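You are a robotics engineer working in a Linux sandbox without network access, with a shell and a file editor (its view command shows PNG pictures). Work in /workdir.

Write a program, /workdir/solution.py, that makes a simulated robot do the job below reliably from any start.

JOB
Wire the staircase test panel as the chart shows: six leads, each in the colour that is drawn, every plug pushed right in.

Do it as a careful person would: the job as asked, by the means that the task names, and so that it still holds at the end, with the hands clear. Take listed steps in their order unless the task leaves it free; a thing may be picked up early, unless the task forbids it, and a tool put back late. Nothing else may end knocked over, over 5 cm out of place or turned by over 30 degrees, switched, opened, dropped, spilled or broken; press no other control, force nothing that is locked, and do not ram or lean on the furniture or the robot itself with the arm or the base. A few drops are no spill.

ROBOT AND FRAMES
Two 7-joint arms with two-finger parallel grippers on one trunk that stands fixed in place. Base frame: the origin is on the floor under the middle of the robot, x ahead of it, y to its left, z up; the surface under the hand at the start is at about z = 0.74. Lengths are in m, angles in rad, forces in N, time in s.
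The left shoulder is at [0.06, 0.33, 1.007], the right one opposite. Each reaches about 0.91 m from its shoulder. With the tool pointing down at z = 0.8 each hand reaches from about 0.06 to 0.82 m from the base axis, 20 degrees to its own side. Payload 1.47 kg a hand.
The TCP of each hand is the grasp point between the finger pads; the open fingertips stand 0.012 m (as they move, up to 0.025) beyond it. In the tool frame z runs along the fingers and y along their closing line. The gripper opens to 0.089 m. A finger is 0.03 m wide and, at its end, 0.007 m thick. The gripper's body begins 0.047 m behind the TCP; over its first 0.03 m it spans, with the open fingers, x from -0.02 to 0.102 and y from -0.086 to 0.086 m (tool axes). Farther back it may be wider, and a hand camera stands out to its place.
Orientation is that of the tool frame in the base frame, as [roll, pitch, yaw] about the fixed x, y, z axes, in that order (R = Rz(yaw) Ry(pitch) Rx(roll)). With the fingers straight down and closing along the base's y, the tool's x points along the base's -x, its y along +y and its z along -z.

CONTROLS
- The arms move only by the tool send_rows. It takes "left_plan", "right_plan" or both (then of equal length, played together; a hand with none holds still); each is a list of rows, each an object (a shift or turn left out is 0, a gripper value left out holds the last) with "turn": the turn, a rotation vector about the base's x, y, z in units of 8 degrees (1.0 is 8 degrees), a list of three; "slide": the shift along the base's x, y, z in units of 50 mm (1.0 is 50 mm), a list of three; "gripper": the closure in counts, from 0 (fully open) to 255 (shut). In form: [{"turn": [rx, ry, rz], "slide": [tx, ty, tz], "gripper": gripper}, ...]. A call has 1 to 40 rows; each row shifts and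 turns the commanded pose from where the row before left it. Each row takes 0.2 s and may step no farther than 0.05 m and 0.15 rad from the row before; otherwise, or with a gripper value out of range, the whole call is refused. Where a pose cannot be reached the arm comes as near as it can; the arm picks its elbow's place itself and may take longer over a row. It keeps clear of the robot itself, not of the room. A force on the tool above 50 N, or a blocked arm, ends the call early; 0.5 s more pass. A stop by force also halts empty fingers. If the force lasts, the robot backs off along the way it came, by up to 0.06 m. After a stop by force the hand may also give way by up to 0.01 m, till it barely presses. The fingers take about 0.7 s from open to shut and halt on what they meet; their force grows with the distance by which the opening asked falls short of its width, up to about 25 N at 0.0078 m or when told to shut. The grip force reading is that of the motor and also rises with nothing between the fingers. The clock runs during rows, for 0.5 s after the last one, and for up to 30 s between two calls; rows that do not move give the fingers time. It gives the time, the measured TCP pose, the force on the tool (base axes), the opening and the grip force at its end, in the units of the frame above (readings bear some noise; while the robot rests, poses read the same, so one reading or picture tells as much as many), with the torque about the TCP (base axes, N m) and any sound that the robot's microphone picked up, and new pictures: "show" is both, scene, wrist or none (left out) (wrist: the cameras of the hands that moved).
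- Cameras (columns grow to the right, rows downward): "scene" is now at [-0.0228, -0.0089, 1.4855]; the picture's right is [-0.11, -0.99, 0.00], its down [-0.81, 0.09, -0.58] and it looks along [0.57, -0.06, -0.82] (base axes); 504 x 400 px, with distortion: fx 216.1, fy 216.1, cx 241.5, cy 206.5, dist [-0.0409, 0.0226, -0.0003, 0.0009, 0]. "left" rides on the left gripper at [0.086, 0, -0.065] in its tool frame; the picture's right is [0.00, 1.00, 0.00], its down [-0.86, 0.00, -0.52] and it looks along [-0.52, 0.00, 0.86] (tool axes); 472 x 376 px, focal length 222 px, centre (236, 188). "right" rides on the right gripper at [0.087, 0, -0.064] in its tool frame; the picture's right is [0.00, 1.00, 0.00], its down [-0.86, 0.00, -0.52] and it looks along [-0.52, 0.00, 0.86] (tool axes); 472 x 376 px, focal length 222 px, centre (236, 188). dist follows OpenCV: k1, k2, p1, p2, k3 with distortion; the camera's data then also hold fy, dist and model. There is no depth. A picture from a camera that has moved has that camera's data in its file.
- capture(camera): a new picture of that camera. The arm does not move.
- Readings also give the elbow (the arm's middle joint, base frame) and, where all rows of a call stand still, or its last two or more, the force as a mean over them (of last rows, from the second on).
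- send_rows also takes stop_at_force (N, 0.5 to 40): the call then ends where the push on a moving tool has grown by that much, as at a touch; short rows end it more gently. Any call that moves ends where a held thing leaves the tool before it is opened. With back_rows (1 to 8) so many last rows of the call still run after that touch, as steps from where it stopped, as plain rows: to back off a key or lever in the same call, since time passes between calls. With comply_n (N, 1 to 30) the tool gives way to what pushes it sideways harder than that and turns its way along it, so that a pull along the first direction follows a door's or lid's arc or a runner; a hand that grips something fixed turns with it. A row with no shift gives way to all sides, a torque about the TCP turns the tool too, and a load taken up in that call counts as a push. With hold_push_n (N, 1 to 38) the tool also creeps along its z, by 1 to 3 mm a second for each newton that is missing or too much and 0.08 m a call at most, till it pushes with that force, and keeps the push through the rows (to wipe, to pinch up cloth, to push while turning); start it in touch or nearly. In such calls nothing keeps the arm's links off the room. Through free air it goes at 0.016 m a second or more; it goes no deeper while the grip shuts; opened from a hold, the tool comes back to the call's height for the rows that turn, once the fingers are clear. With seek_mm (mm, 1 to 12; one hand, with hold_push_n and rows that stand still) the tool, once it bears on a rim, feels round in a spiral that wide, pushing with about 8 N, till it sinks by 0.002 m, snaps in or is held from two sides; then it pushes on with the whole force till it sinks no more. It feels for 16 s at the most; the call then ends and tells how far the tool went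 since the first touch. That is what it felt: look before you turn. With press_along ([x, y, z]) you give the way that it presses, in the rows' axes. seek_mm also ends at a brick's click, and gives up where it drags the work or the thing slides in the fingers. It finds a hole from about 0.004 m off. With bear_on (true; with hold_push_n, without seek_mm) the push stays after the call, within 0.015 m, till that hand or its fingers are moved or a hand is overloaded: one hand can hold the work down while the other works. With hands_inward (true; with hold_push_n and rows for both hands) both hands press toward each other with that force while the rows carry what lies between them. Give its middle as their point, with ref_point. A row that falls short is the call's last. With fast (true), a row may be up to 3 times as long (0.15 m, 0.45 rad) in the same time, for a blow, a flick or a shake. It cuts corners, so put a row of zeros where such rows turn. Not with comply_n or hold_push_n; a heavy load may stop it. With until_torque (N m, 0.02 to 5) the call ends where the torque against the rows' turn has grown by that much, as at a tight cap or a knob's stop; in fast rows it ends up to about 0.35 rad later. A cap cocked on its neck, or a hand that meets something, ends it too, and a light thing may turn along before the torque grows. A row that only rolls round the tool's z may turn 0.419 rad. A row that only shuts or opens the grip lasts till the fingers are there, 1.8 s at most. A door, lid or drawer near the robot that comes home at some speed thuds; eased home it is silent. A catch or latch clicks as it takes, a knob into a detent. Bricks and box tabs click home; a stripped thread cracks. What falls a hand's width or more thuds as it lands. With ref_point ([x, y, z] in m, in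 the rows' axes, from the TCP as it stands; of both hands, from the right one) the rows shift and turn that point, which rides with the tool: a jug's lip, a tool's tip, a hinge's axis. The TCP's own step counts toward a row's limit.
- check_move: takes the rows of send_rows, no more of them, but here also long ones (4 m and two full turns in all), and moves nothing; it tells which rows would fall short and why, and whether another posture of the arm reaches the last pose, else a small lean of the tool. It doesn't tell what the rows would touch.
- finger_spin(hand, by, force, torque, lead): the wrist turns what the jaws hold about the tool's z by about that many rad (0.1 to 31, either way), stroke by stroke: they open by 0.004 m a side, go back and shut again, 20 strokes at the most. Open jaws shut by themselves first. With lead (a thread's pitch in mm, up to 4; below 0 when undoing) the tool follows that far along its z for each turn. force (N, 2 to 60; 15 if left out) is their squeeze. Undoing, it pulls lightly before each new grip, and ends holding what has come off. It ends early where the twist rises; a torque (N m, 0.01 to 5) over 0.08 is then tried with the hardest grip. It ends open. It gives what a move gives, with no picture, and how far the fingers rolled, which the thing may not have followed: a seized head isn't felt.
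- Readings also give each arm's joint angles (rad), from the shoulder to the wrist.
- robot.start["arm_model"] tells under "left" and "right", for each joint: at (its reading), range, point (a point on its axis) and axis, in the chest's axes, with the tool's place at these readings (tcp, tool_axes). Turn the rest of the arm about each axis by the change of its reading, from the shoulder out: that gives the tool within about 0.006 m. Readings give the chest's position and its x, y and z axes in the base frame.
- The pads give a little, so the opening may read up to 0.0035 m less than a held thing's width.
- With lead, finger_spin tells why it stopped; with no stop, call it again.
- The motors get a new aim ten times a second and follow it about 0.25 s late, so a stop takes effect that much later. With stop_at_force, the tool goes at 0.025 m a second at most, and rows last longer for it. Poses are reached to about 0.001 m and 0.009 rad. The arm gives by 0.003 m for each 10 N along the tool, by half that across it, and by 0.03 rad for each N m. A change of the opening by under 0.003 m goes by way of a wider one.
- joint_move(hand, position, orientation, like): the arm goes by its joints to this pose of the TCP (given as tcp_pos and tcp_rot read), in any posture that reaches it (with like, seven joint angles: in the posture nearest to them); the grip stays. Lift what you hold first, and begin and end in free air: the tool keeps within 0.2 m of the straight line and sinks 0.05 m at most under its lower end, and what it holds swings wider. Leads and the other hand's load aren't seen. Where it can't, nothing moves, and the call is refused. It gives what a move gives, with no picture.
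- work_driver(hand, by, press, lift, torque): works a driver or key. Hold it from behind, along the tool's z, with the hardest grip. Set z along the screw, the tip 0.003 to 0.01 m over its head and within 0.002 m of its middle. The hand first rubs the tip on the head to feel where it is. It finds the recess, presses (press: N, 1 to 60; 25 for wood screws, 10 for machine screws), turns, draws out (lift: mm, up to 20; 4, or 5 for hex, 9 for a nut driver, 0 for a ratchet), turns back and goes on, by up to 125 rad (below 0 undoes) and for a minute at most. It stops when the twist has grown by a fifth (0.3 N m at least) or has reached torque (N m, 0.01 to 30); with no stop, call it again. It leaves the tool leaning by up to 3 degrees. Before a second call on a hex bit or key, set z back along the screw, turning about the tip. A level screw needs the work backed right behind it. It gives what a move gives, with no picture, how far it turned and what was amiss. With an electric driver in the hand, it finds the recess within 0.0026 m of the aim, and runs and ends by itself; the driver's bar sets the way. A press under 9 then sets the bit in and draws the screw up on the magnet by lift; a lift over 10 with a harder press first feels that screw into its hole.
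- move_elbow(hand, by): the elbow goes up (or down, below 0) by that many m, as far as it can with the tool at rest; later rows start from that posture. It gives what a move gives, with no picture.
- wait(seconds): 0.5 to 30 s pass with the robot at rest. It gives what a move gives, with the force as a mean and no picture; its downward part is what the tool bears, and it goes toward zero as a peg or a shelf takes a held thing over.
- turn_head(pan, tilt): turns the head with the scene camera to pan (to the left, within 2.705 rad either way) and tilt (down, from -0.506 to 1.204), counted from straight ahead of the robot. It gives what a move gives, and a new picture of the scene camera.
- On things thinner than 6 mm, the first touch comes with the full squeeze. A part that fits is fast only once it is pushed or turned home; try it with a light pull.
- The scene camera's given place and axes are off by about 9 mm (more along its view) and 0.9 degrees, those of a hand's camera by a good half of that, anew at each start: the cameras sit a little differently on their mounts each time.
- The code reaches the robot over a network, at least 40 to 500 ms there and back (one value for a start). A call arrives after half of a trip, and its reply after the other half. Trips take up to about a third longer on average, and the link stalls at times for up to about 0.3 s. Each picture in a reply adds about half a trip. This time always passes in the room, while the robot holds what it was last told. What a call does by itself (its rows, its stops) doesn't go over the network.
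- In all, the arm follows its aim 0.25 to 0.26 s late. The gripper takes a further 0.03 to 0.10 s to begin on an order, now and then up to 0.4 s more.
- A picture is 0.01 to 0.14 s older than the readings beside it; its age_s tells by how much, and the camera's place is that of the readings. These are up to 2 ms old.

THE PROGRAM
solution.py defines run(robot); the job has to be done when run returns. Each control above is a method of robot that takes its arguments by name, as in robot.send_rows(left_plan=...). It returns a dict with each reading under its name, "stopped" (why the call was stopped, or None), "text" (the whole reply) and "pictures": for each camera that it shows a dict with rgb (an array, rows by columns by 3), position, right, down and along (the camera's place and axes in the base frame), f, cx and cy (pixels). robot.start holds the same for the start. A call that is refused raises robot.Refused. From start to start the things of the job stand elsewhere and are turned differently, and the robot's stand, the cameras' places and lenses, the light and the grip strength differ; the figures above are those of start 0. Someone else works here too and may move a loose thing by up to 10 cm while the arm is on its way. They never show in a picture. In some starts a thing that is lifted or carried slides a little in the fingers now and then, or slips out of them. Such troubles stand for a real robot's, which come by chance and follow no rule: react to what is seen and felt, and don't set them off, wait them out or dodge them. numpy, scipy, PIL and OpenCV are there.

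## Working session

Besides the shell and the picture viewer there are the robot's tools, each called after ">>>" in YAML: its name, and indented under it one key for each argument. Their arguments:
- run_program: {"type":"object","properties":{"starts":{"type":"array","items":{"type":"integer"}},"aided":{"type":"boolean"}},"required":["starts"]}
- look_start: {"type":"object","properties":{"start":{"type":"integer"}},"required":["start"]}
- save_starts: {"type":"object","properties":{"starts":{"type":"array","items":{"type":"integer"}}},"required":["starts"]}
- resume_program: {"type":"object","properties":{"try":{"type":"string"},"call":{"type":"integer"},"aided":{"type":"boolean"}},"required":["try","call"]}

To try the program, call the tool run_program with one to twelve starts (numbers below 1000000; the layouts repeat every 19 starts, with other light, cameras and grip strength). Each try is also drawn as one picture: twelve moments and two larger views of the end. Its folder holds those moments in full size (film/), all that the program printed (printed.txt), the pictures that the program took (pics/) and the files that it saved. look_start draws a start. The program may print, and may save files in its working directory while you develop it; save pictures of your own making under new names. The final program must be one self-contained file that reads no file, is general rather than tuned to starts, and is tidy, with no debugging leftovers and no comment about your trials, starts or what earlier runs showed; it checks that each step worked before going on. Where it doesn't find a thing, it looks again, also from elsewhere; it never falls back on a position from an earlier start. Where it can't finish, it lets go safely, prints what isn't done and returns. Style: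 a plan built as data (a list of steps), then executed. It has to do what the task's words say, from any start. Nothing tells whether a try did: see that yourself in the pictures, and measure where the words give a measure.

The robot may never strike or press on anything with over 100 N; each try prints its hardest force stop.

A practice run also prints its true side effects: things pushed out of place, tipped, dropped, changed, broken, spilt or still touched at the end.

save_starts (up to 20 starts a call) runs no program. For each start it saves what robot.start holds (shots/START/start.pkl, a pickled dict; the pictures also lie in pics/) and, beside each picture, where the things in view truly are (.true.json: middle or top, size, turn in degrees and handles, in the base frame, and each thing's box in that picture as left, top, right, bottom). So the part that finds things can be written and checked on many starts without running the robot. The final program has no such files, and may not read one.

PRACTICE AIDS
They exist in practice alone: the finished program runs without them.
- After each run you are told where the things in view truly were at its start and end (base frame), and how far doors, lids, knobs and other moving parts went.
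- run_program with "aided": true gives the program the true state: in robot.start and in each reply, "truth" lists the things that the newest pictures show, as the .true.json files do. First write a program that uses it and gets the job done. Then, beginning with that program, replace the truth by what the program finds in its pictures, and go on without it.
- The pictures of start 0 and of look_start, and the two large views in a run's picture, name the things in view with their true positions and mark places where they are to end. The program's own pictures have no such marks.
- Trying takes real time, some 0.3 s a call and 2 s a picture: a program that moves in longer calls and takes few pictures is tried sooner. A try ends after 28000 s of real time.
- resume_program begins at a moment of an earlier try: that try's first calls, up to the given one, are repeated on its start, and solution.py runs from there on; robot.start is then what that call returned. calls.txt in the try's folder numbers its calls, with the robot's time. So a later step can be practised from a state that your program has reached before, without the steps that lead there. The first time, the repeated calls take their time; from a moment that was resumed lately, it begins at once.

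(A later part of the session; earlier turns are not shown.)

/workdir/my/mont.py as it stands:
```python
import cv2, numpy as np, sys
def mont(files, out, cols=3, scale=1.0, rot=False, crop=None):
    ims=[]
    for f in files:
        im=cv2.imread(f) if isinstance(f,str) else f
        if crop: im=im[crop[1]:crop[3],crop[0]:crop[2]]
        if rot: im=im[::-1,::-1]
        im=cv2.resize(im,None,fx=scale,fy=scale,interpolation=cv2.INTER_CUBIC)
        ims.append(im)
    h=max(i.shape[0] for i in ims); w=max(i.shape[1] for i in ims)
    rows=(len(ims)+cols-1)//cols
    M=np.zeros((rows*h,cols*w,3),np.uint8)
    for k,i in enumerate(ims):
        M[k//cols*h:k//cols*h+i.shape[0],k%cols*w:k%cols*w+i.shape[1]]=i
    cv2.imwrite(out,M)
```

```bash
cd /workdir; head -38 runs/004_start0/printed.txt | cut -c1-230;  python3 -c "
import sys,glob; sys.path.insert(0,'my')
from mont import *
f=sorted(glob.glob('runs/004_start0/pics/*.png'))[3:]
print([x.split('/')[-1][:-4] for x in f])
mont(f[:16],'my/a.png',4,1)
mont(f[16:32],'my/b.png',4,1)
"
```

```text
1 jm l t 4.1 [0.42   0.1996 0.9799] err [ 0.  -0.4 -0.1] 0.3 F [0.2, 0.3, 0.1] w 0.0887 0.0 [ 0.4 -0.3 -0.   2.3 -0.   1.1  0.4] 
2 jm r t 9.2 [ 0.42   -0.1999  0.9804] err [0.  0.1 0.4] 0.3 F [-0.7, 0.0, 0.6] w 0.0888 0.1 [ 0.1 -0.3 -0.   2.4  0.6  1.1  1.4] 
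3 over l t 10.9 [0.3763 0.1321 0.8563] err [-1.2  0.1 -0.7] 0.1 F [0.3, -0.2, -0.1] w 0.0273 0.1 [ 0.5 -0.1  0.1  2.5  0.   0.7  0.5] 
4 down l t 12.1 [0.3785 0.1323 0.7873] err [1.  0.3 0.3] 0.1 F [-0.3, -0.6, -0.2] w 0.0273 0.1 [ 0.5  0.   0.1  2.6 -0.   0.5  0.6] 
5 down l t 13.4 [0.3779 0.1329 0.7773] err [0.4 0.9 0.3] 0.1 F [-0.3, -0.3, 0.4] w 0.0273 0.1 [ 0.4  0.1  0.1  2.6 -0.   0.5  0.6] 
6 close l t 14.8 [0.3777 0.1329 0.7773] err [0.2 0.9 0.3] 0.1 F [0.1, 0.4, 1.4] w 0.0119 24.9 [ 0.4  0.1  0.1  2.6 -0.   0.5  0.6] 
7 lift l t 16.2 [0.3793 0.1319 0.8977] err [ 1.8 -0.1  0.7] 0.1 F [-0.2, 0.3, -0.6] w 0.0119 24.7 [ 0.4 -0.2  0.1  2.5  0.   0.9  0.5] 
8 meet l t 20.1 [0.419  0.0476 0.9361] err [-1.  -0.6 -0.7] 0.2 F [0.6, 0.9, 1.0] w 0.0119 25.1 [ 1.4 -0.2 -1.1  2.5  1.2  0.8 -2.2] 
8 meet r t 20.1 [ 0.4187 -0.0398  0.9816] err [-1.3  0.2 -0.3] 0.1 F [0.8, 0.1, -0.9] w 0.0407 0.2 [ 0.3 -0.2  0.   2.4  1.3  1.   1.1] 
9 take l t 22.0 [0.4189 0.0476 0.9359] err [-1.1 -0.6 -0.9] 0.2 F [0.0, 1.0, 0.0] w 0.0119 25.5 [ 1.4 -0.2 -1.1  2.5  1.2  0.8 -2.2] 
9 take r t 22.0 [0.4195 0.0015 0.9552] err [-0.5 -0.6  0.2] 0.2 F [0.1, 0.1, -0.2] w 0.0407 0.2 [ 0.3 -0.1  0.1  2.4  1.4  0.9  1. ] 
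10 close r t 23.3 [0.4193 0.0015 0.9551] err [-0.7 -0.6  0.1] 0.2 F [-1.1, 0.0, 0.4] w 0.012 24.8 [ 0.3 -0.1  0.1  2.4  1.4  0.9  1. ] 
11 open l t 24.6 [0.4192 0.0478 0.9358] err [-0.8 -0.4 -1. ] 0.3 F [-0.7, 0.0, -0.2] w 0.0349 0.0 [ 1.4 -0.2 -1.1  2.5  1.2  0.8 -2.2] 
12 back l t 25.7 [0.419  0.0977 0.9677] err [-1.  -1.1 -1.4] 0.3 F [-0.3, 0.0, 0.4] w 0.0349 0.0 [ 1.2 -0.4 -1.   2.5  0.9  0.8 -2. ] 
12 back r t 25.7 [0.4193 0.0014 0.9551] err [-0.7 -0.7  0.1] 0.2 F [-0.4, -0.3, 0.4] w 0.012 25.4 [ 0.3 -0.1  0.1  2.4  1.4  0.9  1. ] 
13 aside r t 27.4 [ 0.4191 -0.0591  0.9541] err [-0.9 -1.2 -0.9] 0.3 F [-0.3, -1.0, 0.4] w 0.012 24.9 [ 0.3 -0.2  0.1  2.4  0.9  0.8  1.3] 
14 over l t 31.1 [0.432  0.097  0.8564] err [-0.5 -1.  -0.6] 0.1 F [0.1, -0.2, 0.0] w 0.0282 0.1 [ 0.6  0.1 -0.1  2.3  0.   0.8  0.6] 
15 down l t 32.3 [0.4318 0.0961 0.7873] err [-0.7 -1.9  0.3] 0.1 F [0.2, 0.6, 0.2] w 0.0282 0.1 [ 0.6  0.2 -0.1  2.4  0.   0.6  0.5] 
16 down l t 33.6 [0.432  0.0924 0.7855] err [-0.5 -5.6  8.5] 0.9 F [-7.8, 0.3, 18.0] w 0.0286 1.1 [ 0.6  0.2 -0.   2.4  0.   0.5  0.5] 
17 close l t 34.9 [0.4349 0.0938 0.7882] err [ 2.4 -4.2 11.2] 0.8 F [-4.0, 0.9, 20.0] w 0.0 18.8 [ 0.6  0.2 -0.1  2.4  0.   0.6  0.5] 
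18 lift l t 36.2 [0.4355 0.0943 0.8241] err [  3.   -3.7 -72.9] 1.3 F [1.4, -0.1, 5.1] w 0.0 20.8 [ 0.6  0.1 -0.   2.3  0.   0.6  0.6] stopped in row 3 (left hand): the held thing left the tool; the commanded pose is now the measu
19 above r t 39.0 [ 0.5126 -0.2093  0.9159] err [ 0.3  0.9 -0.9] 0.1 F [1.2, 1.0, 0.1] w 0.012 24.6 [ 0.1  0.  -0.   2.2  0.6  0.9  1.3] 
19 above l t 39.0 [0.4757 0.0218 0.9645] err [-4.3  1.8 -5.5] 0.8 F [-0.4, 0.1, 0.0] w 0.0 19.7 [ 0.6 -0.1 -0.   2.3  0.5  0.5 -0.8] 
20 near r t 41.0 [ 0.5118 -0.2108  0.8489] err [-0.5 -0.6  0.1] 0.1 F [0.1, 0.4, 0.5] w 0.012 25.1 [ 0.1  0.2 -0.   2.3  0.6  0.8  1.2] 
21 push r t 43.3 [ 0.512  -0.2101  0.8393] err [-0.3  0.1 16.5] 0.1 F [1.3, 0.2, 0.6] w 0.012 24.9 [0.1 0.2 0.  2.3 0.7 0.8 1.2] stopped in row 7 (right hand): the force on the tool changed by as much as was asked; the commanded p
22 more r t 45.3 [ 0.5119 -0.2104  0.839 ] err [-0.1 -0.3  2.7] 0.4 F [1.3, 1.7, 3.3] w 0.012 24.9 [0.1 0.2 0.  2.3 0.7 0.8 1.2] 
23 more r t 47.2 [ 0.512  -0.2102  0.8358] err [ 0.  -0.1  2.5] 0.4 F [-0.2, 2.3, 3.4] w 0.012 25.0 [0.1 0.2 0.  2.3 0.7 0.8 1.2] 
24 more r t 49.1 [ 0.5121 -0.2103  0.8346] err [ 0.1 -0.2  4.3] 0.3 F [-2.2, 0.3, 7.3] w 0.012 24.8 [0.1 0.2 0.  2.3 0.7 0.8 1.2] 
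25 more r t 51.1 [ 0.5123 -0.2103  0.8321] err [ 0.3 -0.2  4.8] 0.3 F [-3.2, 0.3, 9.6] w 0.012 25.1 [0.1 0.2 0.  2.3 0.7 0.8 1.2] 
26 more r t 53.0 [ 0.5124 -0.2104  0.8314] err [ 0.4 -0.3  7.1] 0.3 F [-4.1, -0.2, 12.9] w 0.012 24.8 [0.1 0.2 0.  2.3 0.7 0.8 1.2] 
27 more r t 54.9 [ 0.5125 -0.2105  0.831 ] err [ 0.5 -0.4  9.7] 0.6 F [-6.2, 1.2, 17.3] w 0.012 25.3 [0.1 0.2 0.  2.3 0.7 0.8 1.2] 
28 more r t 56.8 [ 0.5127 -0.2101  0.8306] err [ 0.7  0.  12.3] 0.6 F [-9.2, -1.6, 23.7] w 0.012 25.1 [0.1 0.2 0.  2.3 0.7 0.8 1.2] 
29 open r t 58.8 [ 0.5123 -0.2102  0.831 ] err [ 0.3 -0.1 12.7] 0.6 F [0.4, 0.3, 0.5] w 0.0298 0.0 [0.1 0.2 0.  2.3 0.7 0.8 1.2] 
30 off r t 60.1 [ 0.511  -0.2517  0.86  ] err [-1.  -1.6  1.7] 0.3 F [0.0, 0.5, -0.9] w 0.0298 0.0 [ 0.1  0.1 -0.   2.3  0.6  0.9  1.2] 
31 off r t 61.7 [ 0.5114 -0.2811  0.9576] err [-0.6 -1.  -0.7] 0.3 F [0.5, -1.0, -1.0] w 0.0298 0.1 [ 0.  -0.  -0.1  2.1  0.5  1.1  1.3] 
32 meet l t 64.0 [ 0.4757 -0.0295  0.9519] err [-4.3  2.3 -4.9] 0.7 F [0.2, 0.0, 0.1] w 0.0 20.4 [ 0.6  0.1 -0.2  2.2  1.4  0.9 -2.1] 
32 meet r t 64.0 [ 0.4789 -0.1204  1.0043] err [-1.1 -0.4  2.4] 0.2 F [0.7, 0.1, -0.7] w 0.0398 0.0 [ 0.1 -0.1 -0.   2.3  1.1  1.2  1.1] 
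33 take l t 65.9 [ 0.4748 -0.0294  0.9519] err [-5.2  2.4 -4.9] 0.7 F [-0.2, 0.1, -0.1] w 0.0 20.3 [ 0.6  0.1 -0.2  2.2  1.4  0.9 -2.1] 
['004_left', '007_left', '009_left', '009_scene', '010_left', '010_right', '010_scene', '011_left', '011_right', '014_left', '014_right', '014_scene', '016_left', '020_left', '021_left', '021_scene', '022_left', '022_right', '022_scene', '023_right', '024_right', '035_right', '036_right', '036_scene', '037_right', '037_scene', '038_left', '038_right', '038_scene', '039_left', '039_right', '042_left', '042_right', '042_scene', '043_right', '043_scene', '044_right', '045_right', '053_right', '055_right', '055_scene', '056_right', '056_scene']
```

View /workdir/my/a.png

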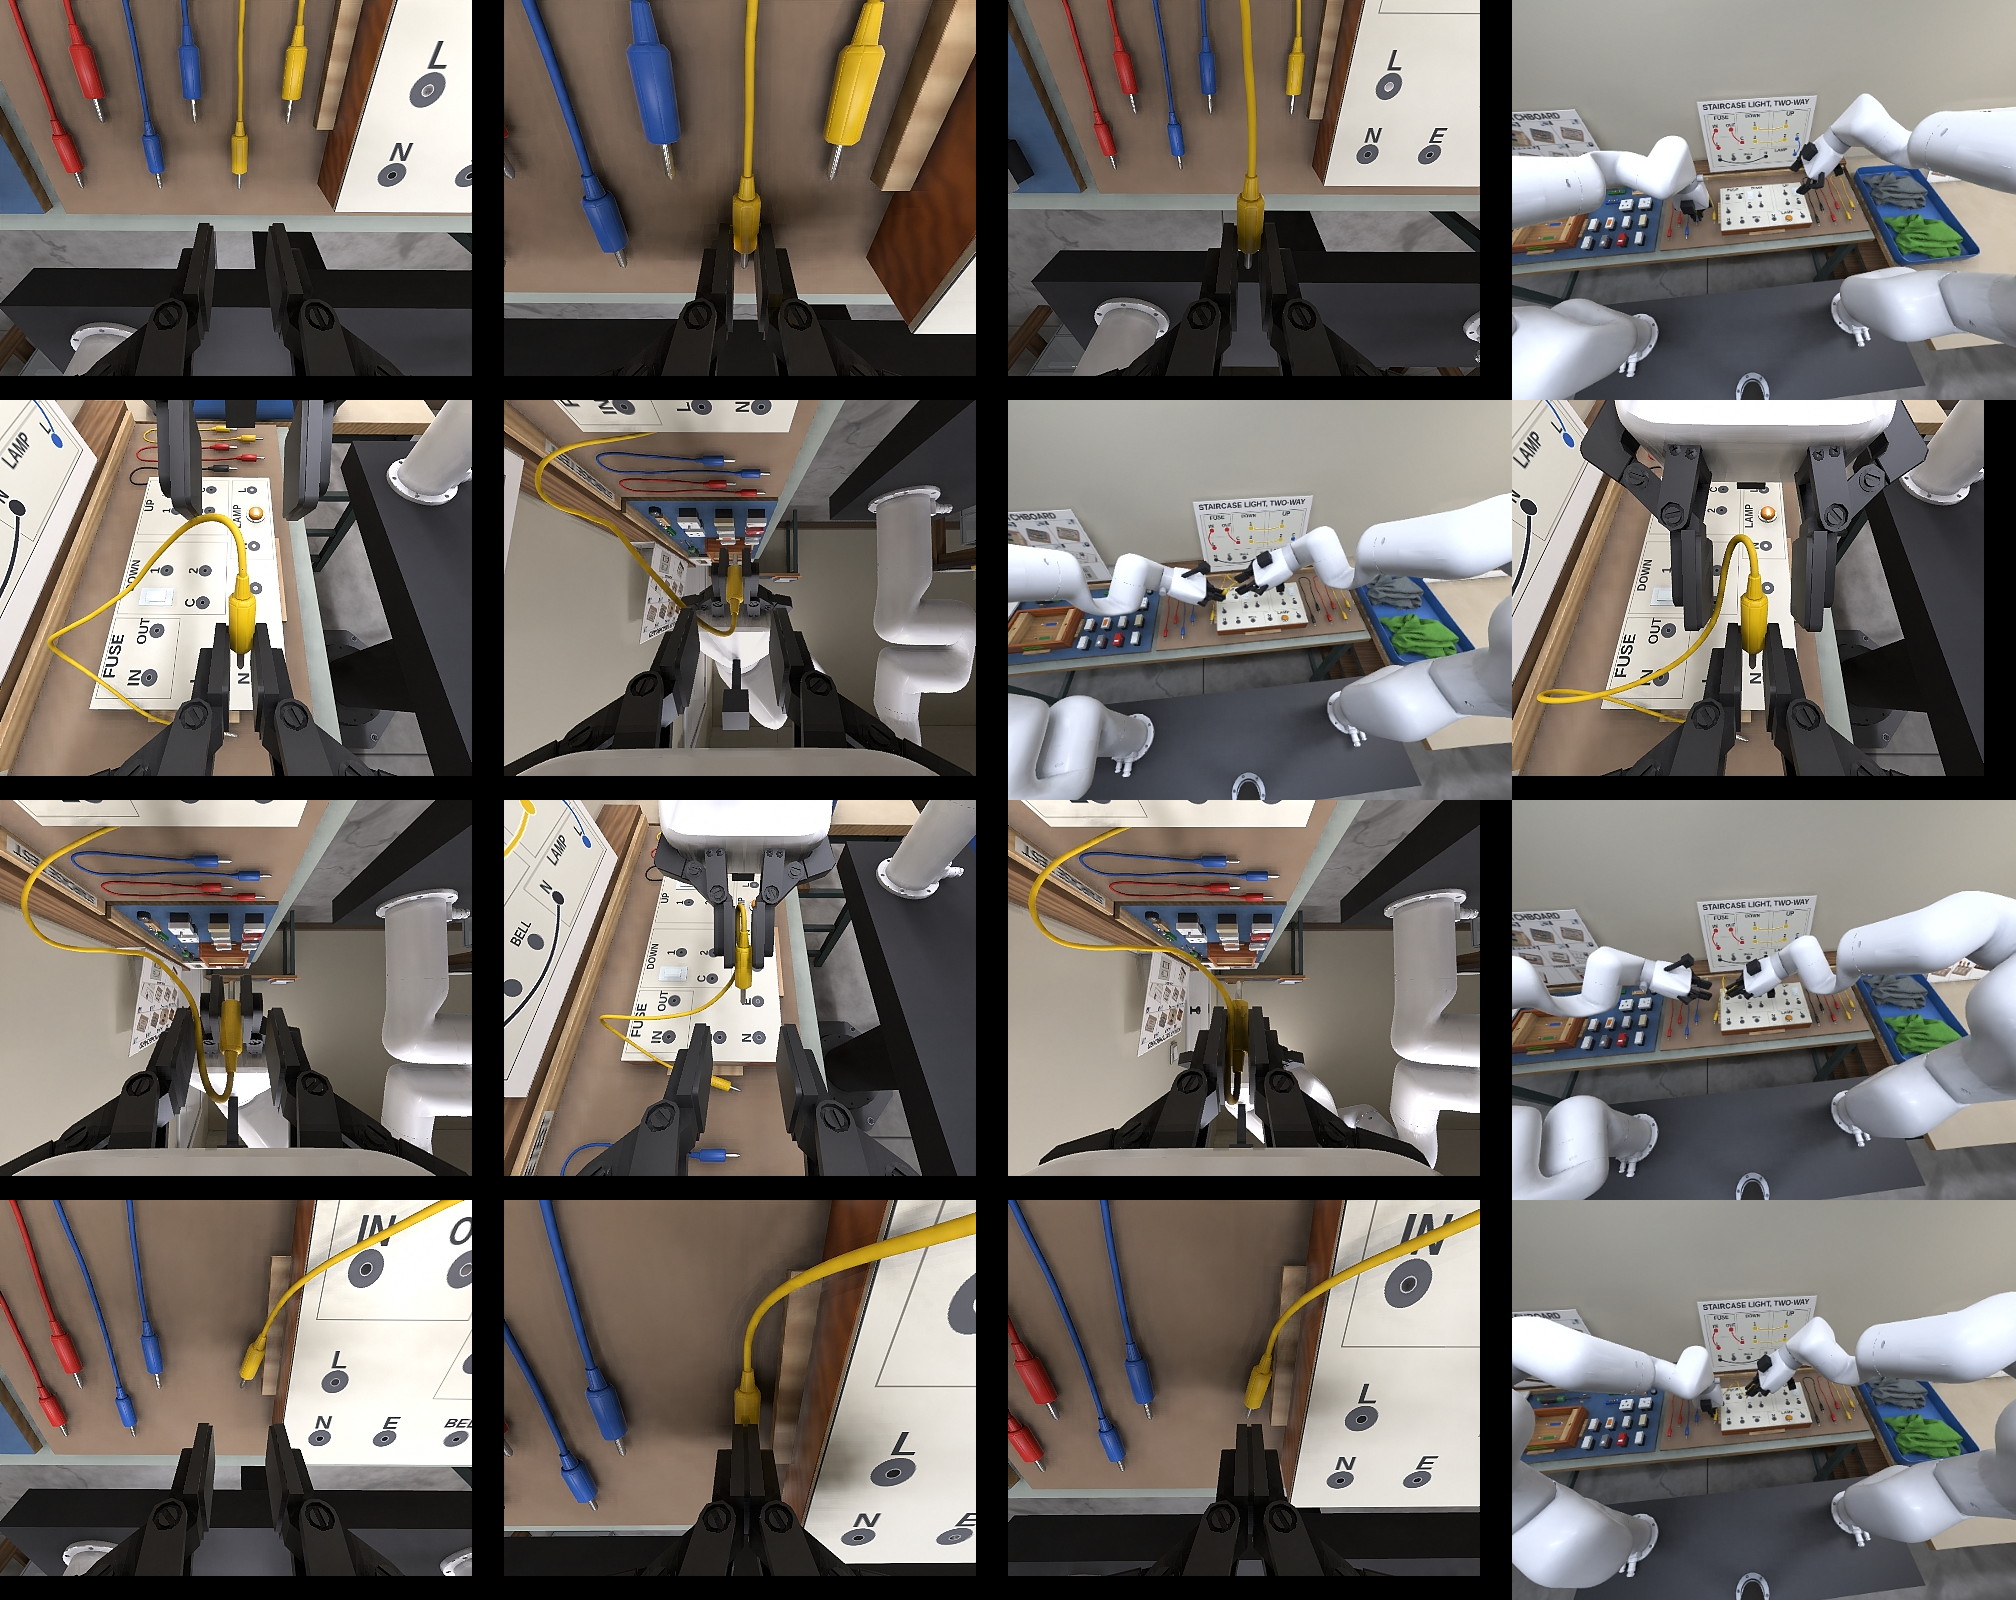

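View /workdir/my/b.png

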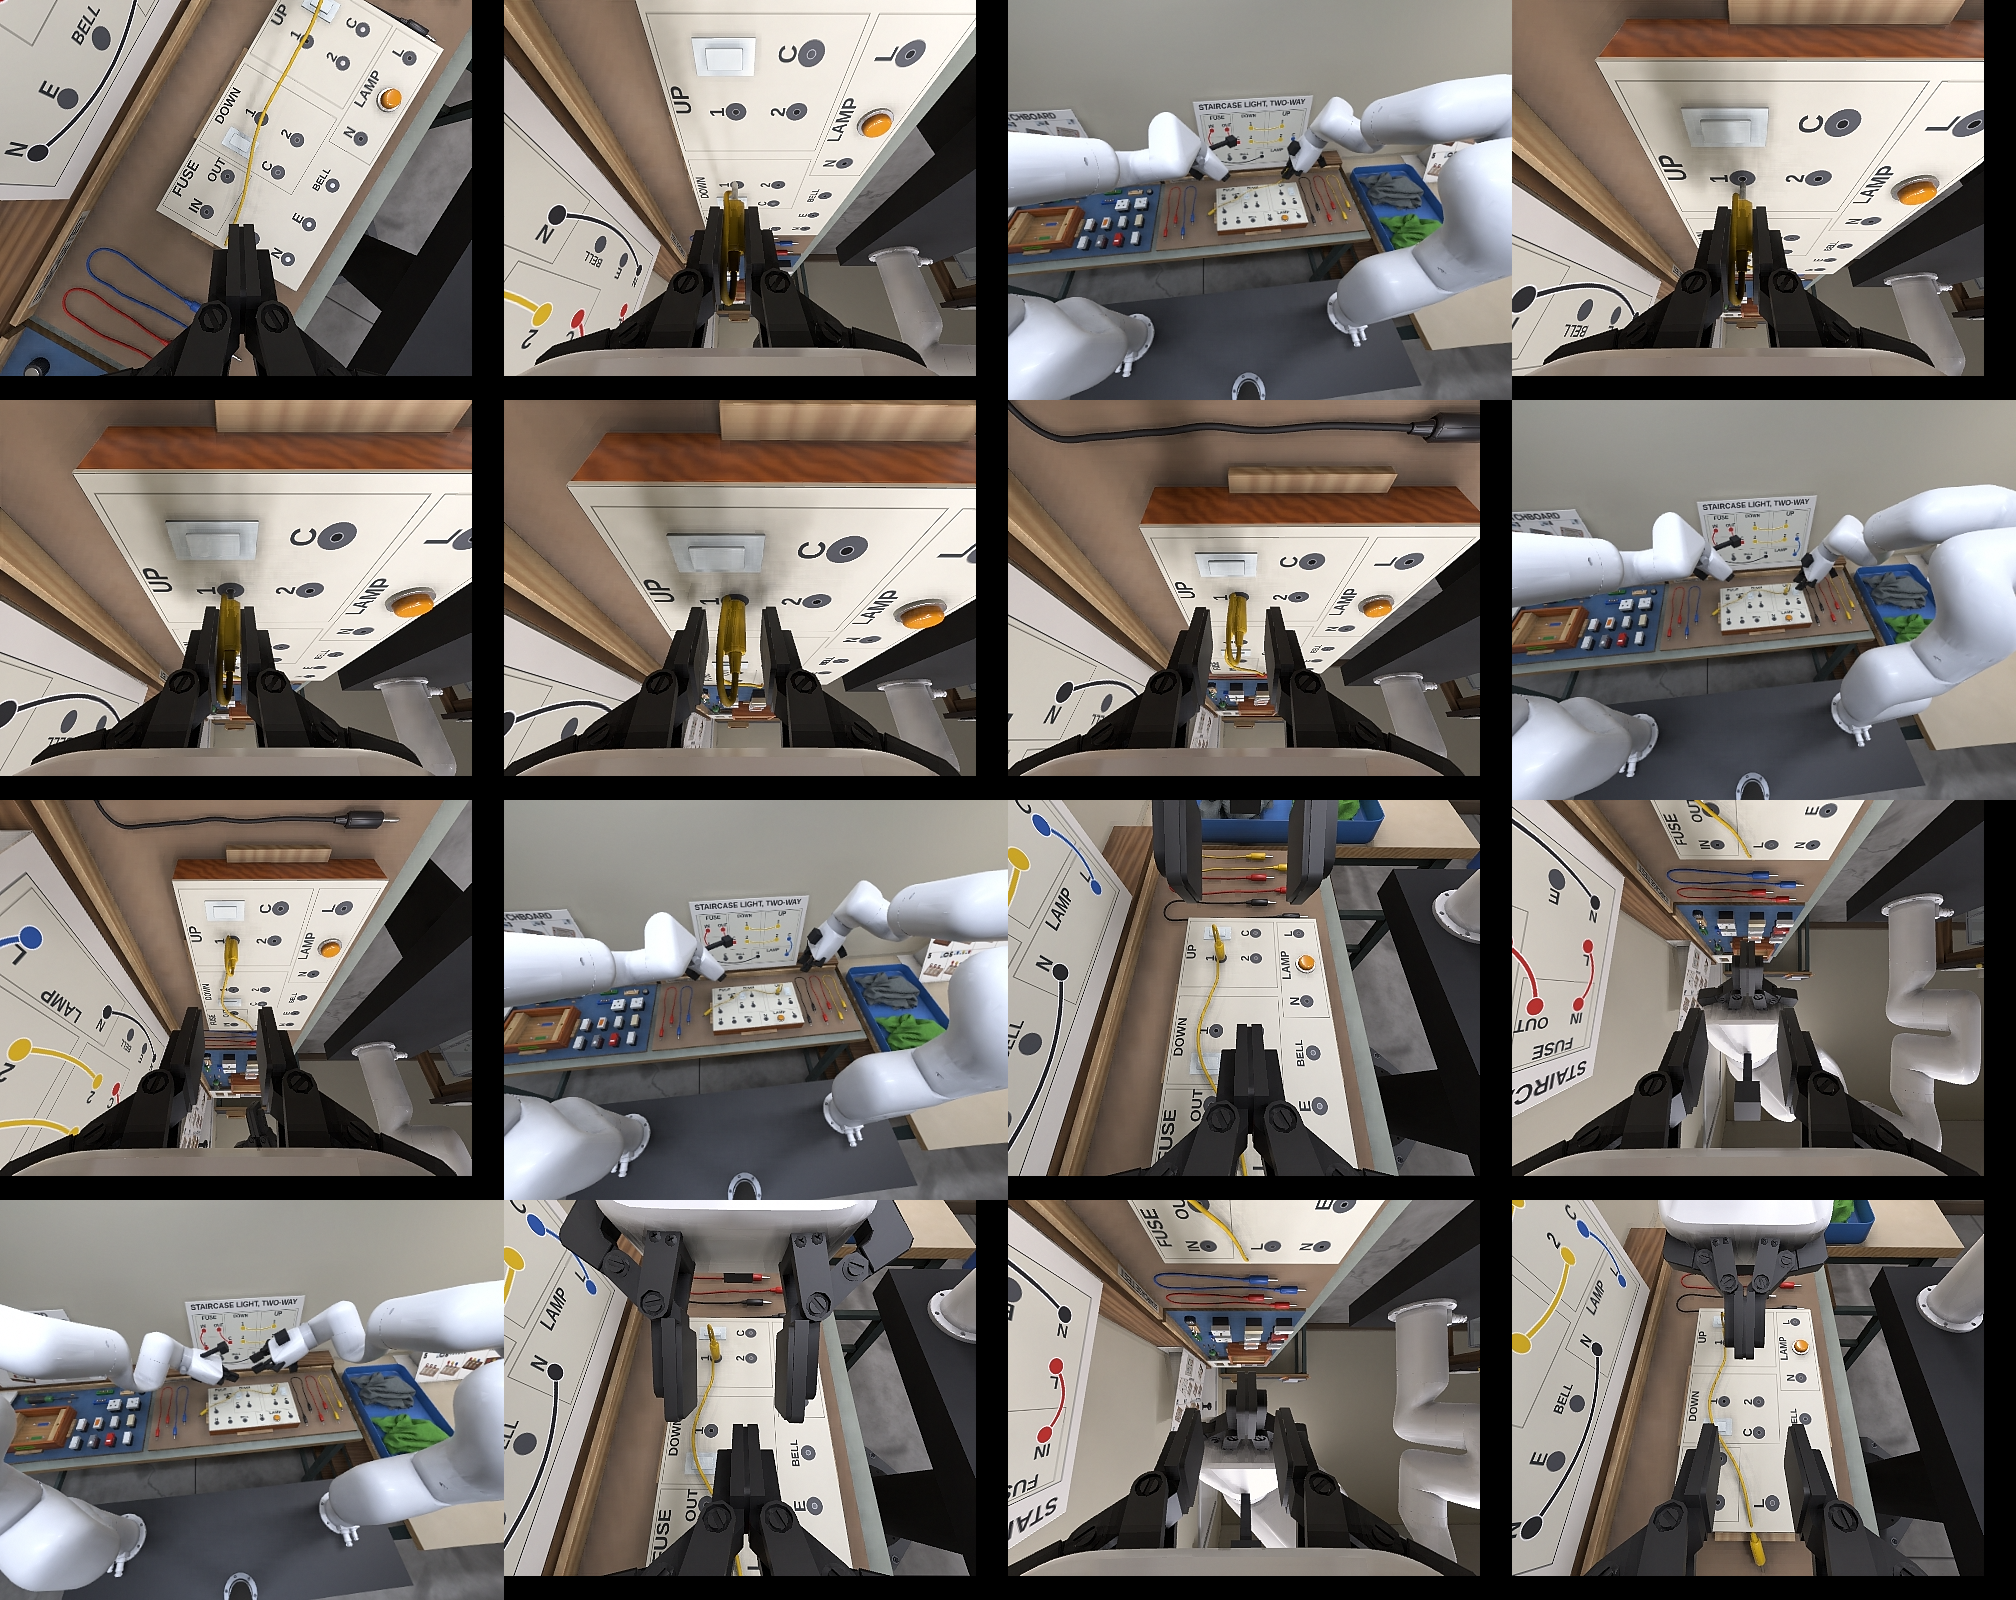

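```bash
cd /workdir; df -h . | tail -1; mkdir -p src; cat > src/a_head.py <<'E'
"""Wire the staircase test panel as its chart shows.

The hand cameras are calibrated on the panel's sockets and the chart is read. Each lead is then
worked with both hands: the nearer hand (the giver) lifts a plug off the mat and passes it to the
other (the taker), which holds it from behind and pushes it into its socket. The plan is a list of
steps; when a step does not work out, the rest of the plan is made anew from the state of the leads.
"""
import itertools
from dataclasses import dataclass, field

import cv2
import numpy as np
from scipy.optimize import least_squares
from scipy.spatial.transform import Rotation

HANDS = ("left", "right")
SIDE = {"left": 1.0, "right": -1.0}
OTHER = {"left": "right", "right": "left"}
X, Y, Z = np.eye(3)

# The panel, in its own frame: origin in the middle of its face, x to the back, y to the left.
SOCKETS = {
    "N": (-0.070, 0.140), "E": (-0.070, 0.090), "BELL": (-0.070, 0.035), "L": (-0.020, 0.140),
    "FUSE IN": (0.045, 0.140), "FUSE OUT": (0.045, 0.090),
    "DOWN C": (-0.005, 0.055), "DOWN 1": (0.045, 0.010), "DOWN 2": (-0.005, 0.010),
    "UP C": (-0.005, -0.140), "UP 1": (0.045, -0.095), "UP 2": (-0.005, -0.095),
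    "LAMP N": (-0.070, -0.030), "LAMP L": (-0.070, -0.140),
}
LAYOUT = np.array([(x, y, 0.0) for x, y in SOCKETS.values()])
SOCKET_RADIUS = 0.0083
PANEL_HALF = np.array([0.100, 0.170])
PANEL_HEIGHT = 0.039
ROUGH_FACE_LEVEL = 0.79

# A plug, measured along its axis from the middle of its body.
BODY_RADIUS, BODY_HALF = 0.006, 0.015
PIN_RADIUS, PIN_END = 0.002, 0.032
SLEEVE_END = -0.026

# The gripper, in the tool frame.
FULL_OPENING = 0.089
FINGERTIP = 0.0238
CAMERA = np.array([0.086, 0.0, -0.065])
CAMERA_TILT = 31.0


class Mishap(Exception):
    """A step did not work out."""


# ---------------------------------------------------------------- geometry

def unit(v):
    return v / np.maximum(np.linalg.norm(v, axis=-1, keepdims=True), 1e-9)


def turn(axis, degrees):
    return Rotation.from_rotvec(np.radians(degrees) * axis).as_matrix()


def bearing(v):
    return float(np.degrees(np.arctan2(v[1], v[0])))


def tool_axes(facing, lean=0.0):
    """The tool pointing down with its camera toward the bearing `facing`, the wrist leaning
    toward the camera's side by `lean` degrees."""
    return turn(Z, facing) @ turn(Y, lean) @ np.diag([1.0, -1.0, -1.0])


@dataclass
class Pose:
    place: np.ndarray
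    axes: np.ndarray

    @classmethod
    def putting(cls, point, at, axes):
        """The pose with these axes whose own `point` lies at `at`."""
        return cls(at - axes @ point, axes)

    def outer(self, points):
        return np.asarray(points) @ self.axes.T + self.place

    def inner(self, points):
        return (np.asarray(points) - self.place) @ self.axes

    def shifted(self, by):
        return Pose(self.place + by, self.axes)

E
cat > src/b_panel.py <<'E'

# ---------------------------------------------------------------- pictures

class View:
    """A picture and its camera; `mount` corrects the camera's given place and axes."""

    def __init__(self, picture, mount=np.zeros(6), white=np.ones(3)):
        self.picture = picture
        self.white = white
        given = Pose(np.array(picture["position"]),
                     np.array([picture[name] for name in ("right", "down", "along")]).T)
        self.pose = Pose(given.outer(mount[:3]), given.axes @ Rotation.from_rotvec(mount[3:]).as_matrix())
        self.focal = np.array([picture["f"], picture.get("fy", picture["f"])])
        self.centre = np.array([picture["cx"], picture["cy"]]) - 0.5

    @property
    def rgb(self):
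        return (self.picture["rgb"] / self.white).astype(np.float32)

    def project(self, points):
        local = self.pose.inner(points)
        flat = local[..., :2] / np.maximum(local[..., 2:], 1e-4)
        if "dist" in self.picture:
            k1, k2, _, _, k3 = self.picture["dist"]
            r2 = np.minimum((flat ** 2).sum(-1, keepdims=True), 2.5)
            flat = flat * (1 + k1 * r2 + k2 * r2 ** 2 + k3 * r2 ** 3)
        return flat * self.focal + self.centre

    def on_level(self, pixels, level):
        """Where the rays of these pixels of a hand camera meet a level plane."""
        flat = (np.asarray(pixels) - self.centre) / self.focal
        rays = np.concatenate([flat, np.ones_like(flat[..., :1])], -1) @ self.pose.axes.T
        return self.pose.place + rays * (level - self.pose.place[2]) / np.minimum(rays[..., 2:], -1e-3)

    def sample(self, image, points, outside=np.nan):
        """The values of an image at a two-dimensional array of points."""
        pixels = np.clip(self.project(points), -10, 5000).astype(np.float32)
        return cv2.remap(image, pixels, None, cv2.INTER_LINEAR, borderValue=(outside,) * 4)


def disc(radius):
    span = np.arange(-int(radius), int(radius) + 1)
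    return (np.hypot(*np.meshgrid(span, span)) <= radius).astype(np.uint8)


def match_layout(view, planes, reach, cell):
    """Find the pattern of the sockets as spots on one of the planes, within `reach` of its origin.
    Gives how well it matches and the pattern's pose."""
    span = np.ceil(np.asarray(reach) / cell).astype(int)
    margin = np.ceil(PANEL_HALF / cell).astype(int)
    xs, ys = (np.arange(-n, n + 1) * cell for n in span + margin)
    grid = xs[:, None, None] * X + ys[None, :, None] * Y
    palest = view.rgb.min(-1)
    best = (-1.0, None)
    for plane in planes:
        flat = view.sample(palest, plane.outer(grid), 0.0)
        paper = cv2.morphologyEx(flat, cv2.MORPH_CLOSE, np.ones((int(0.03 / cell) | 1,) * 2, np.uint8))
        ink = (paper - flat) / (paper + 30)
        spots = cv2.GaussianBlur(ink, (0, 0), 0.004 / cell) - cv2.GaussianBlur(ink, (0, 0), 0.012 / cell)
        spots = np.sqrt(np.maximum(spots, 0))
        corners = np.rint(LAYOUT[:, :2] / cell).astype(int) + margin
        total = sum(spots[i:i + 2 * span[0] + 1, j:j + 2 * span[1] + 1] for i, j in corners) / len(corners)
        if total.max() > best[0]:
            offset = (np.array(np.unravel_index(total.argmax(), total.shape)) - span) * cell
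            best = (float(total.max()), Pose(plane.outer([*offset, 0.0]), plane.axes))
    return best


def socket_centre(view, grey, guess):
    """The middle of the dark disc of a socket near `guess`, or None if its rim is not in plain view."""
    angles = np.linspace(0, 2 * np.pi, 40, endpoint=False)
    spokes = np.stack([np.cos(angles), np.sin(angles), 0 * angles], -1)
    radii = np.arange(0.0045, 0.0135, 0.0002)
    centre = guess
    for slack in (0.002, 0.0008, 0.0004):
        profiles = view.sample(grey, centre + spokes[:, None] * radii[:, None])
        if np.isnan(profiles).any():
            return None
        dark, light = np.median(profiles[:, :8]), np.median(profiles[:, -8:])
        level = (dark + light) / 2
        rising = (profiles[:, :-1] < level) & (profiles[:, 1:] >= level)
        rows = np.flatnonzero(rising.any(1))
        if dark > 0.8 * light or len(rows) < 24:
            return None
        first = rising[rows].argmax(1)
        before, after = profiles[rows, first], profiles[rows, first + 1]
        excess = radii[first] + 0.0002 * (level - before) / (after - before) - SOCKET_RADIUS
        terms = np.c_[spokes[rows, :2], np.ones(len(rows))]
        weights = np.ones(len(rows))
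        for _ in range(6):
            fit = np.linalg.lstsq(terms * weights[:, None], excess * weights, rcond=None)[0]
            weights = 1 / (1 + ((terms @ fit - excess) / slack) ** 2)
        centre = centre + [fit[0], fit[1], 0.0]
    return centre if (weights > 0.5).sum() >= 29 and abs(fit[2]) < 0.0007 else None


def socket_pixels(view, panel):
    """The pixels of the sockets in plain view, by their index in the layout."""
    grey = view.rgb.mean(-1)
    centres = [socket_centre(view, grey, guess) for guess in panel.outer(LAYOUT)]
    return {i: view.project(centre) for i, centre in enumerate(centres) if centre is not None}


def calibrate(sightings, panel):
    """Fit the panel's pose and both cameras' mounts to sightings (hand, picture, socket pixels).
    Gives these and the typical misfit in pixels."""
    def unpack(v):
        return Pose(v[:3], turn(Z, np.degrees(v[3]))), dict(zip(HANDS, v[4:].reshape(2, 6)))

    def misfit(v):
        pose, mounts = unpack(v)
        parts = [View(picture, mounts[hand]).project(pose.outer(LAYOUT[list(pixels)])) - list(pixels.values())
                 for hand, picture, pixels in sightings]
        return np.r_[np.concatenate(parts).ravel(), 15 * v[4:]]

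    start = np.r_[panel.place, np.radians(bearing(panel.axes[:, 0])), np.zeros(12)]
    fit = least_squares(misfit, least_squares(misfit, start).x, loss="soft_l1", f_scale=0.2)
    return *unpack(fit.x), float(np.median(np.abs(fit.fun)))


def face_colour(view, panel):
    """The tint of the panel's white face in this view."""
    xs, ys = (np.linspace(-0.9, 0.9, 30) * half for half in PANEL_HALF)
    colours = view.sample(view.rgb, panel.outer(xs[:, None, None] * X + ys[None, :, None] * Y))
    colour = np.nanpercentile(colours.reshape(-1, 3), 60, axis=0)
    return colour / colour.mean()

E
cat src/a_head.py src/b_panel.py > my/core.py; cat > my/t2.py <<'E'
import sys,pickle,json,time; sys.path.insert(0,'my')
from core import *
for s in range(19):
    d=pickle.load(open(f'shots/{s}/start.pkl','rb'))
    T=[t['centre'] for c in ['scene','left'] for t in json.load(open(f'shots/{s}/pics/000_{c}.true.json'))['things'] if t['name']=='blue plug']
    b=min(T); true=np.array([b[0]+0.0743,b[1]-0.303])
    out=[];t=time.time()
    for c in['scene','left','right']:
        sc,p=match_layout(View(d['pictures'][c]),[Pose(np.array([0.5,0,0.79]),turn(Z,a)) for a in range(-45,46,3)],(0.25,0.4),0.003)
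        out.append(f"{c} {sc:.2f} {((p.place[:2]-true)*1000).round()} {bearing(p.axes[:,0]):.0f}")
    print(s,*out,round(time.time()-t,1),sep=' | ')
E
python3 my/t2.py
```

```text
/dev/vda        252G  1.5G   80G   2% /
0 | scene 0.59 [ 3. -0.] 0 | left 0.46 [-0. -0.] 0 | right 0.55 [-3. -6.] 0 | 1.1
1 | scene 0.58 [-4.  6.] 0 | left 0.41 [ 8. -0.] 0 | right 0.54 [ 8. -0.] 0 | 1.1
2 | scene 0.56 [5. 4.] 0 | left 0.43 [-1. -8.] 0 | right 0.57 [2. 1.] 0 | 1.1
3 | scene 0.56 [ 11. -14.] 0 | left 0.34 [-1.  1.] 0 | right 0.54 [2. 4.] 0 | 1.1
4 | scene 0.57 [ -5. -11.] 0 | left 0.48 [-2. -8.] 0 | right 0.52 [1. 1.] 0 | 1.0
5 | scene 0.54 [-1.  3.] 0 | left 0.43 [-1. -6.] 0 | right 0.54 [-7. -0.] 0 | 1.0
6 | scene 0.53 [2. 3.] 0 | left 0.54 [2. 6.] 0 | right 0.56 [-1. -3.] 0 | 0.9
7 | scene 0.54 [-1. 13.] 0 | left 0.54 [-1. -2.] 0 | right 0.56 [ 2. -5.] 0 | 1.1
8 | scene 0.55 [2. 7.] 0 | left 0.49 [ 5. -2.] 0 | right 0.55 [-4.  1.] 0 | 0.9
9 | scene 0.54 [ 7. -2.] 0 | left 0.47 [-2.  1.] 0 | right 0.56 [4. 7.] 0 | 0.8
10 | scene 0.52 [-16. -14.] 0 | left 0.52 [  5. -14.] 0 | right 0.57 [8. 1.] 0 | 0.8
11 | scene 0.54 [11.  3.] 3 | left 0.47 [-0. -2.] 0 | right 0.54 [-0.  7.] 0 | 0.8
12 | scene 0.54 [  4. -14.] 0 | left 0.47 [10. -8.] 0 | right 0.54 [19.  1.] 0 | 0.8
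13 | scene 0.55 [-0. 10.] 0 | left 0.48 [3. 1.] 0 | right 0.56 [-3. -2.] 0 | 0.8
14 | scene 0.52 [  6. -11.] 0 | left 0.51 [-6.  1.] 0 | right 0.57 [-3.  4.] 0 | 0.7
15 | scene 0.55 [ 1. 10.] 0 | left 0.57 [1. 1.] 0 | right 0.55 [-5.  1.] 0 | 0.9
16 | scene 0.58 [4. 4.] 0 | left 0.51 [1. 1.] 0 | right 0.54 [4. 1.] 0 | 1.0
17 | scene 0.58 [13. 16.] 0 | left 0.48 [-2. -5.] 0 | right 0.58 [4. 4.] 0 | 1.0
18 | scene 0.56 [4. 7.] 0 | left 0.46 [ 1. -8.] 0 | right 0.53 [-5. -2.] 0 | 1.0
```

```bash
cd /workdir; cat > src/e_arms.py <<'E'

# ---------------------------------------------------------------- the arms

class Arms:
    """Moves the hands to poses and keeps their newest readings."""

    def __init__(self, robot):
        self.robot = robot
        self.readings = dict(robot.start)
        self.aim = {hand: self.pose(hand) for hand in HANDS}
        self.mount = {hand: np.zeros(6) for hand in HANDS}
        self.white = {hand: np.ones(3) for hand in HANDS}

    def pose(self, hand):
        return Pose(np.array(self.readings[f"{hand}_tcp_pos"]),
                    Rotation.from_euler("xyz", self.readings[f"{hand}_tcp_rot"]).as_matrix())

    def opening(self, hand):
        return self.readings[f"{hand}_grip_width"]

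    def force(self, hand):
        return np.array(self.readings[f"{hand}_force"])

    def send(self, rows, **options):
        """Play rows for one hand or both. Gives the reason if they were stopped."""
        for first in range(0, len(next(iter(rows.values()))), 40):
            plans = {f"{hand}_plan": plan[first:first + 40] for hand, plan in rows.items()}
            self.readings.update(self.robot.send_rows(**plans, **options))
            if self.readings["stopped"]:
                break
        stopped = self.readings["stopped"]
        for hand in rows:
            pose, aim = self.pose(hand), self.aim[hand]
            twist = Rotation.from_matrix(pose.axes @ aim.axes.T).magnitude()
            if stopped or np.linalg.norm(pose.place - aim.place) > 0.003 or twist > 0.015:
                self.aim[hand] = pose
        return stopped

    def move(self, *legs, pace=0.045, openings=None, rest=0, **options):
        """Go through the legs, each a pose for one hand or both, by `pace` a row."""
        rows = {hand: [] for leg in legs for hand in leg}
        for leg in legs:
            ways = {hand: (goal.place - self.aim[hand].place,
                           Rotation.from_matrix(goal.axes @ self.aim[hand].axes.T).as_rotvec())
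                    for hand, goal in leg.items()}
            count = int(max(max(np.linalg.norm(slide) / pace, np.linalg.norm(twist) / 0.14)
                            for slide, twist in ways.values())) + 1
            for hand in rows:
                slide, twist = ways.get(hand, np.zeros((2, 3)))
                rows[hand] += [{"slide": (slide / count / 0.05).tolist(),
                                "turn": (np.degrees(twist) / count / 8).tolist()} for _ in range(count)]
            self.aim.update(leg)
        for hand, opening in (openings or {}).items():
            rows[hand][0]["gripper"] = self.closure(opening)
        return self.send({hand: plan + [{}] * rest for hand, plan in rows.items()}, **options)

    def settle(self, hand, goal, within=0.0005, **options):
        """Take up what a move in free air fell short by."""
        for _ in range(3):
            pose, aim = self.pose(hand), self.aim[hand]
            twist = goal.axes @ pose.axes.T
            if np.linalg.norm(goal.place - pose.place) < within and Rotation.from_matrix(twist).magnitude() < 0.01:
                break
            self.aim[hand] = pose
            self.move({hand: goal}, **options)

    @staticmethod
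    def closure(opening):
        return int(round(255 * (1 - opening / FULL_OPENING)))

    def grip(self, hand, opening):
        self.send({hand: [{"gripper": self.closure(opening)}]})

    def look(self, hand):
        reply = self.robot.capture(camera=hand)
        self.readings.update(reply)
        return View(reply["pictures"][hand], self.mount[hand], self.white[hand])


def viewpoint(target, distance, facing, lean):
    """The pose of a hand whose camera looks at the target from this distance."""
    axes = tool_axes(facing, lean)
    along = axes @ turn(Y, -CAMERA_TILT) @ Z
    return Pose.putting(CAMERA, target - distance * along, axes)

E
cat > my/devwrap.py <<'E'

# ---- dev harness
import pickle as _pk, time as _tm, traceback as _tb
class _Rec:
    def __init__(s,r): s._r=r; s.log=[]; s.start=r.start; s.Refused=r.Refused
    def __getattr__(s,n):
        f=getattr(s._r,n)
        def g(**k):
            st=[x.name for x in _tb.extract_stack()[:-1]]
            st=st[st.index('run')+2:] if 'run' in st else st
            rep=f(**k); s.log.append((n,k,rep,st)); return rep
        return g
_run=run
_print=print
def run(robot):
    global print
    r=_Rec(robot); t=_tm.time()
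    def print(*a): _print(f'[{len(r.log)}]',*a)
    try: _run(r)
    finally:
        _pk.dump((robot.start,r.log),open('log.pkl','wb')); _print('real',round(_tm.time()-t),'cpu',round(_tm.process_time()))
E
cat > my/exp1.py <<'E'
def run(robot):
    arms=Arms(robot)
    planes=[Pose(np.array([0.5,0,ROUGH_FACE_LEVEL]),turn(Z,a)) for a in range(-45,46,3)]
    sc,panel=max((match_layout(View(p),planes,(0.25,0.4),0.003) for p in robot.start['pictures'].values()),key=lambda t:t[0])
    c=panel.place
    park={h:Pose(np.array([0.42,c[1]+SIDE[h]*0.33,1.02]),tool_axes(-SIDE[h]*140)) for h in HANDS}
    arms.move({'left':park['left'],'right':Pose.putting(CAMERA,c+[-0.07,0,0.28],tool_axes(175,40))},rest=1)
    arms.look('right')
    S=[]
    for h in('right','left'):
        s=SIDE[h]
        for d,f,l in[(0.24,-s*150,-15),(0.23,-s*75,-25),(0.22,0,-40),(0.2,s*80,5)]:
            arms.move({h:viewpoint(c,d,f,l)},rest=1)
            v=arms.look(h)
            sc,p=match_layout(v,[Pose(c,turn(Z,a)@panel.axes) for a in np.arange(-4,4.1,1)],(0.04,0.04),0.0015)
            px=socket_pixels(v,p); print(h,round(sc,2),len(px))
            if len(px)>3:S.append((h,v.picture,px))
        arms.move({h:viewpoint(np.array([c[0]-0.05,c[1]+s*0.29,0.758]),0.2,0,-25)},rest=1); arms.look(h)
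    panel,m,mis=calibrate(S,panel); print(panel.place.round(4),round(bearing(panel.axes[:,0]),2),{k:v.round(4).tolist() for k,v in m.items()},round(mis,3))
E
cat src/a_head.py src/b_panel.py src/e_arms.py my/exp1.py my/devwrap.py > solution.py
```

```text
(no output)
```

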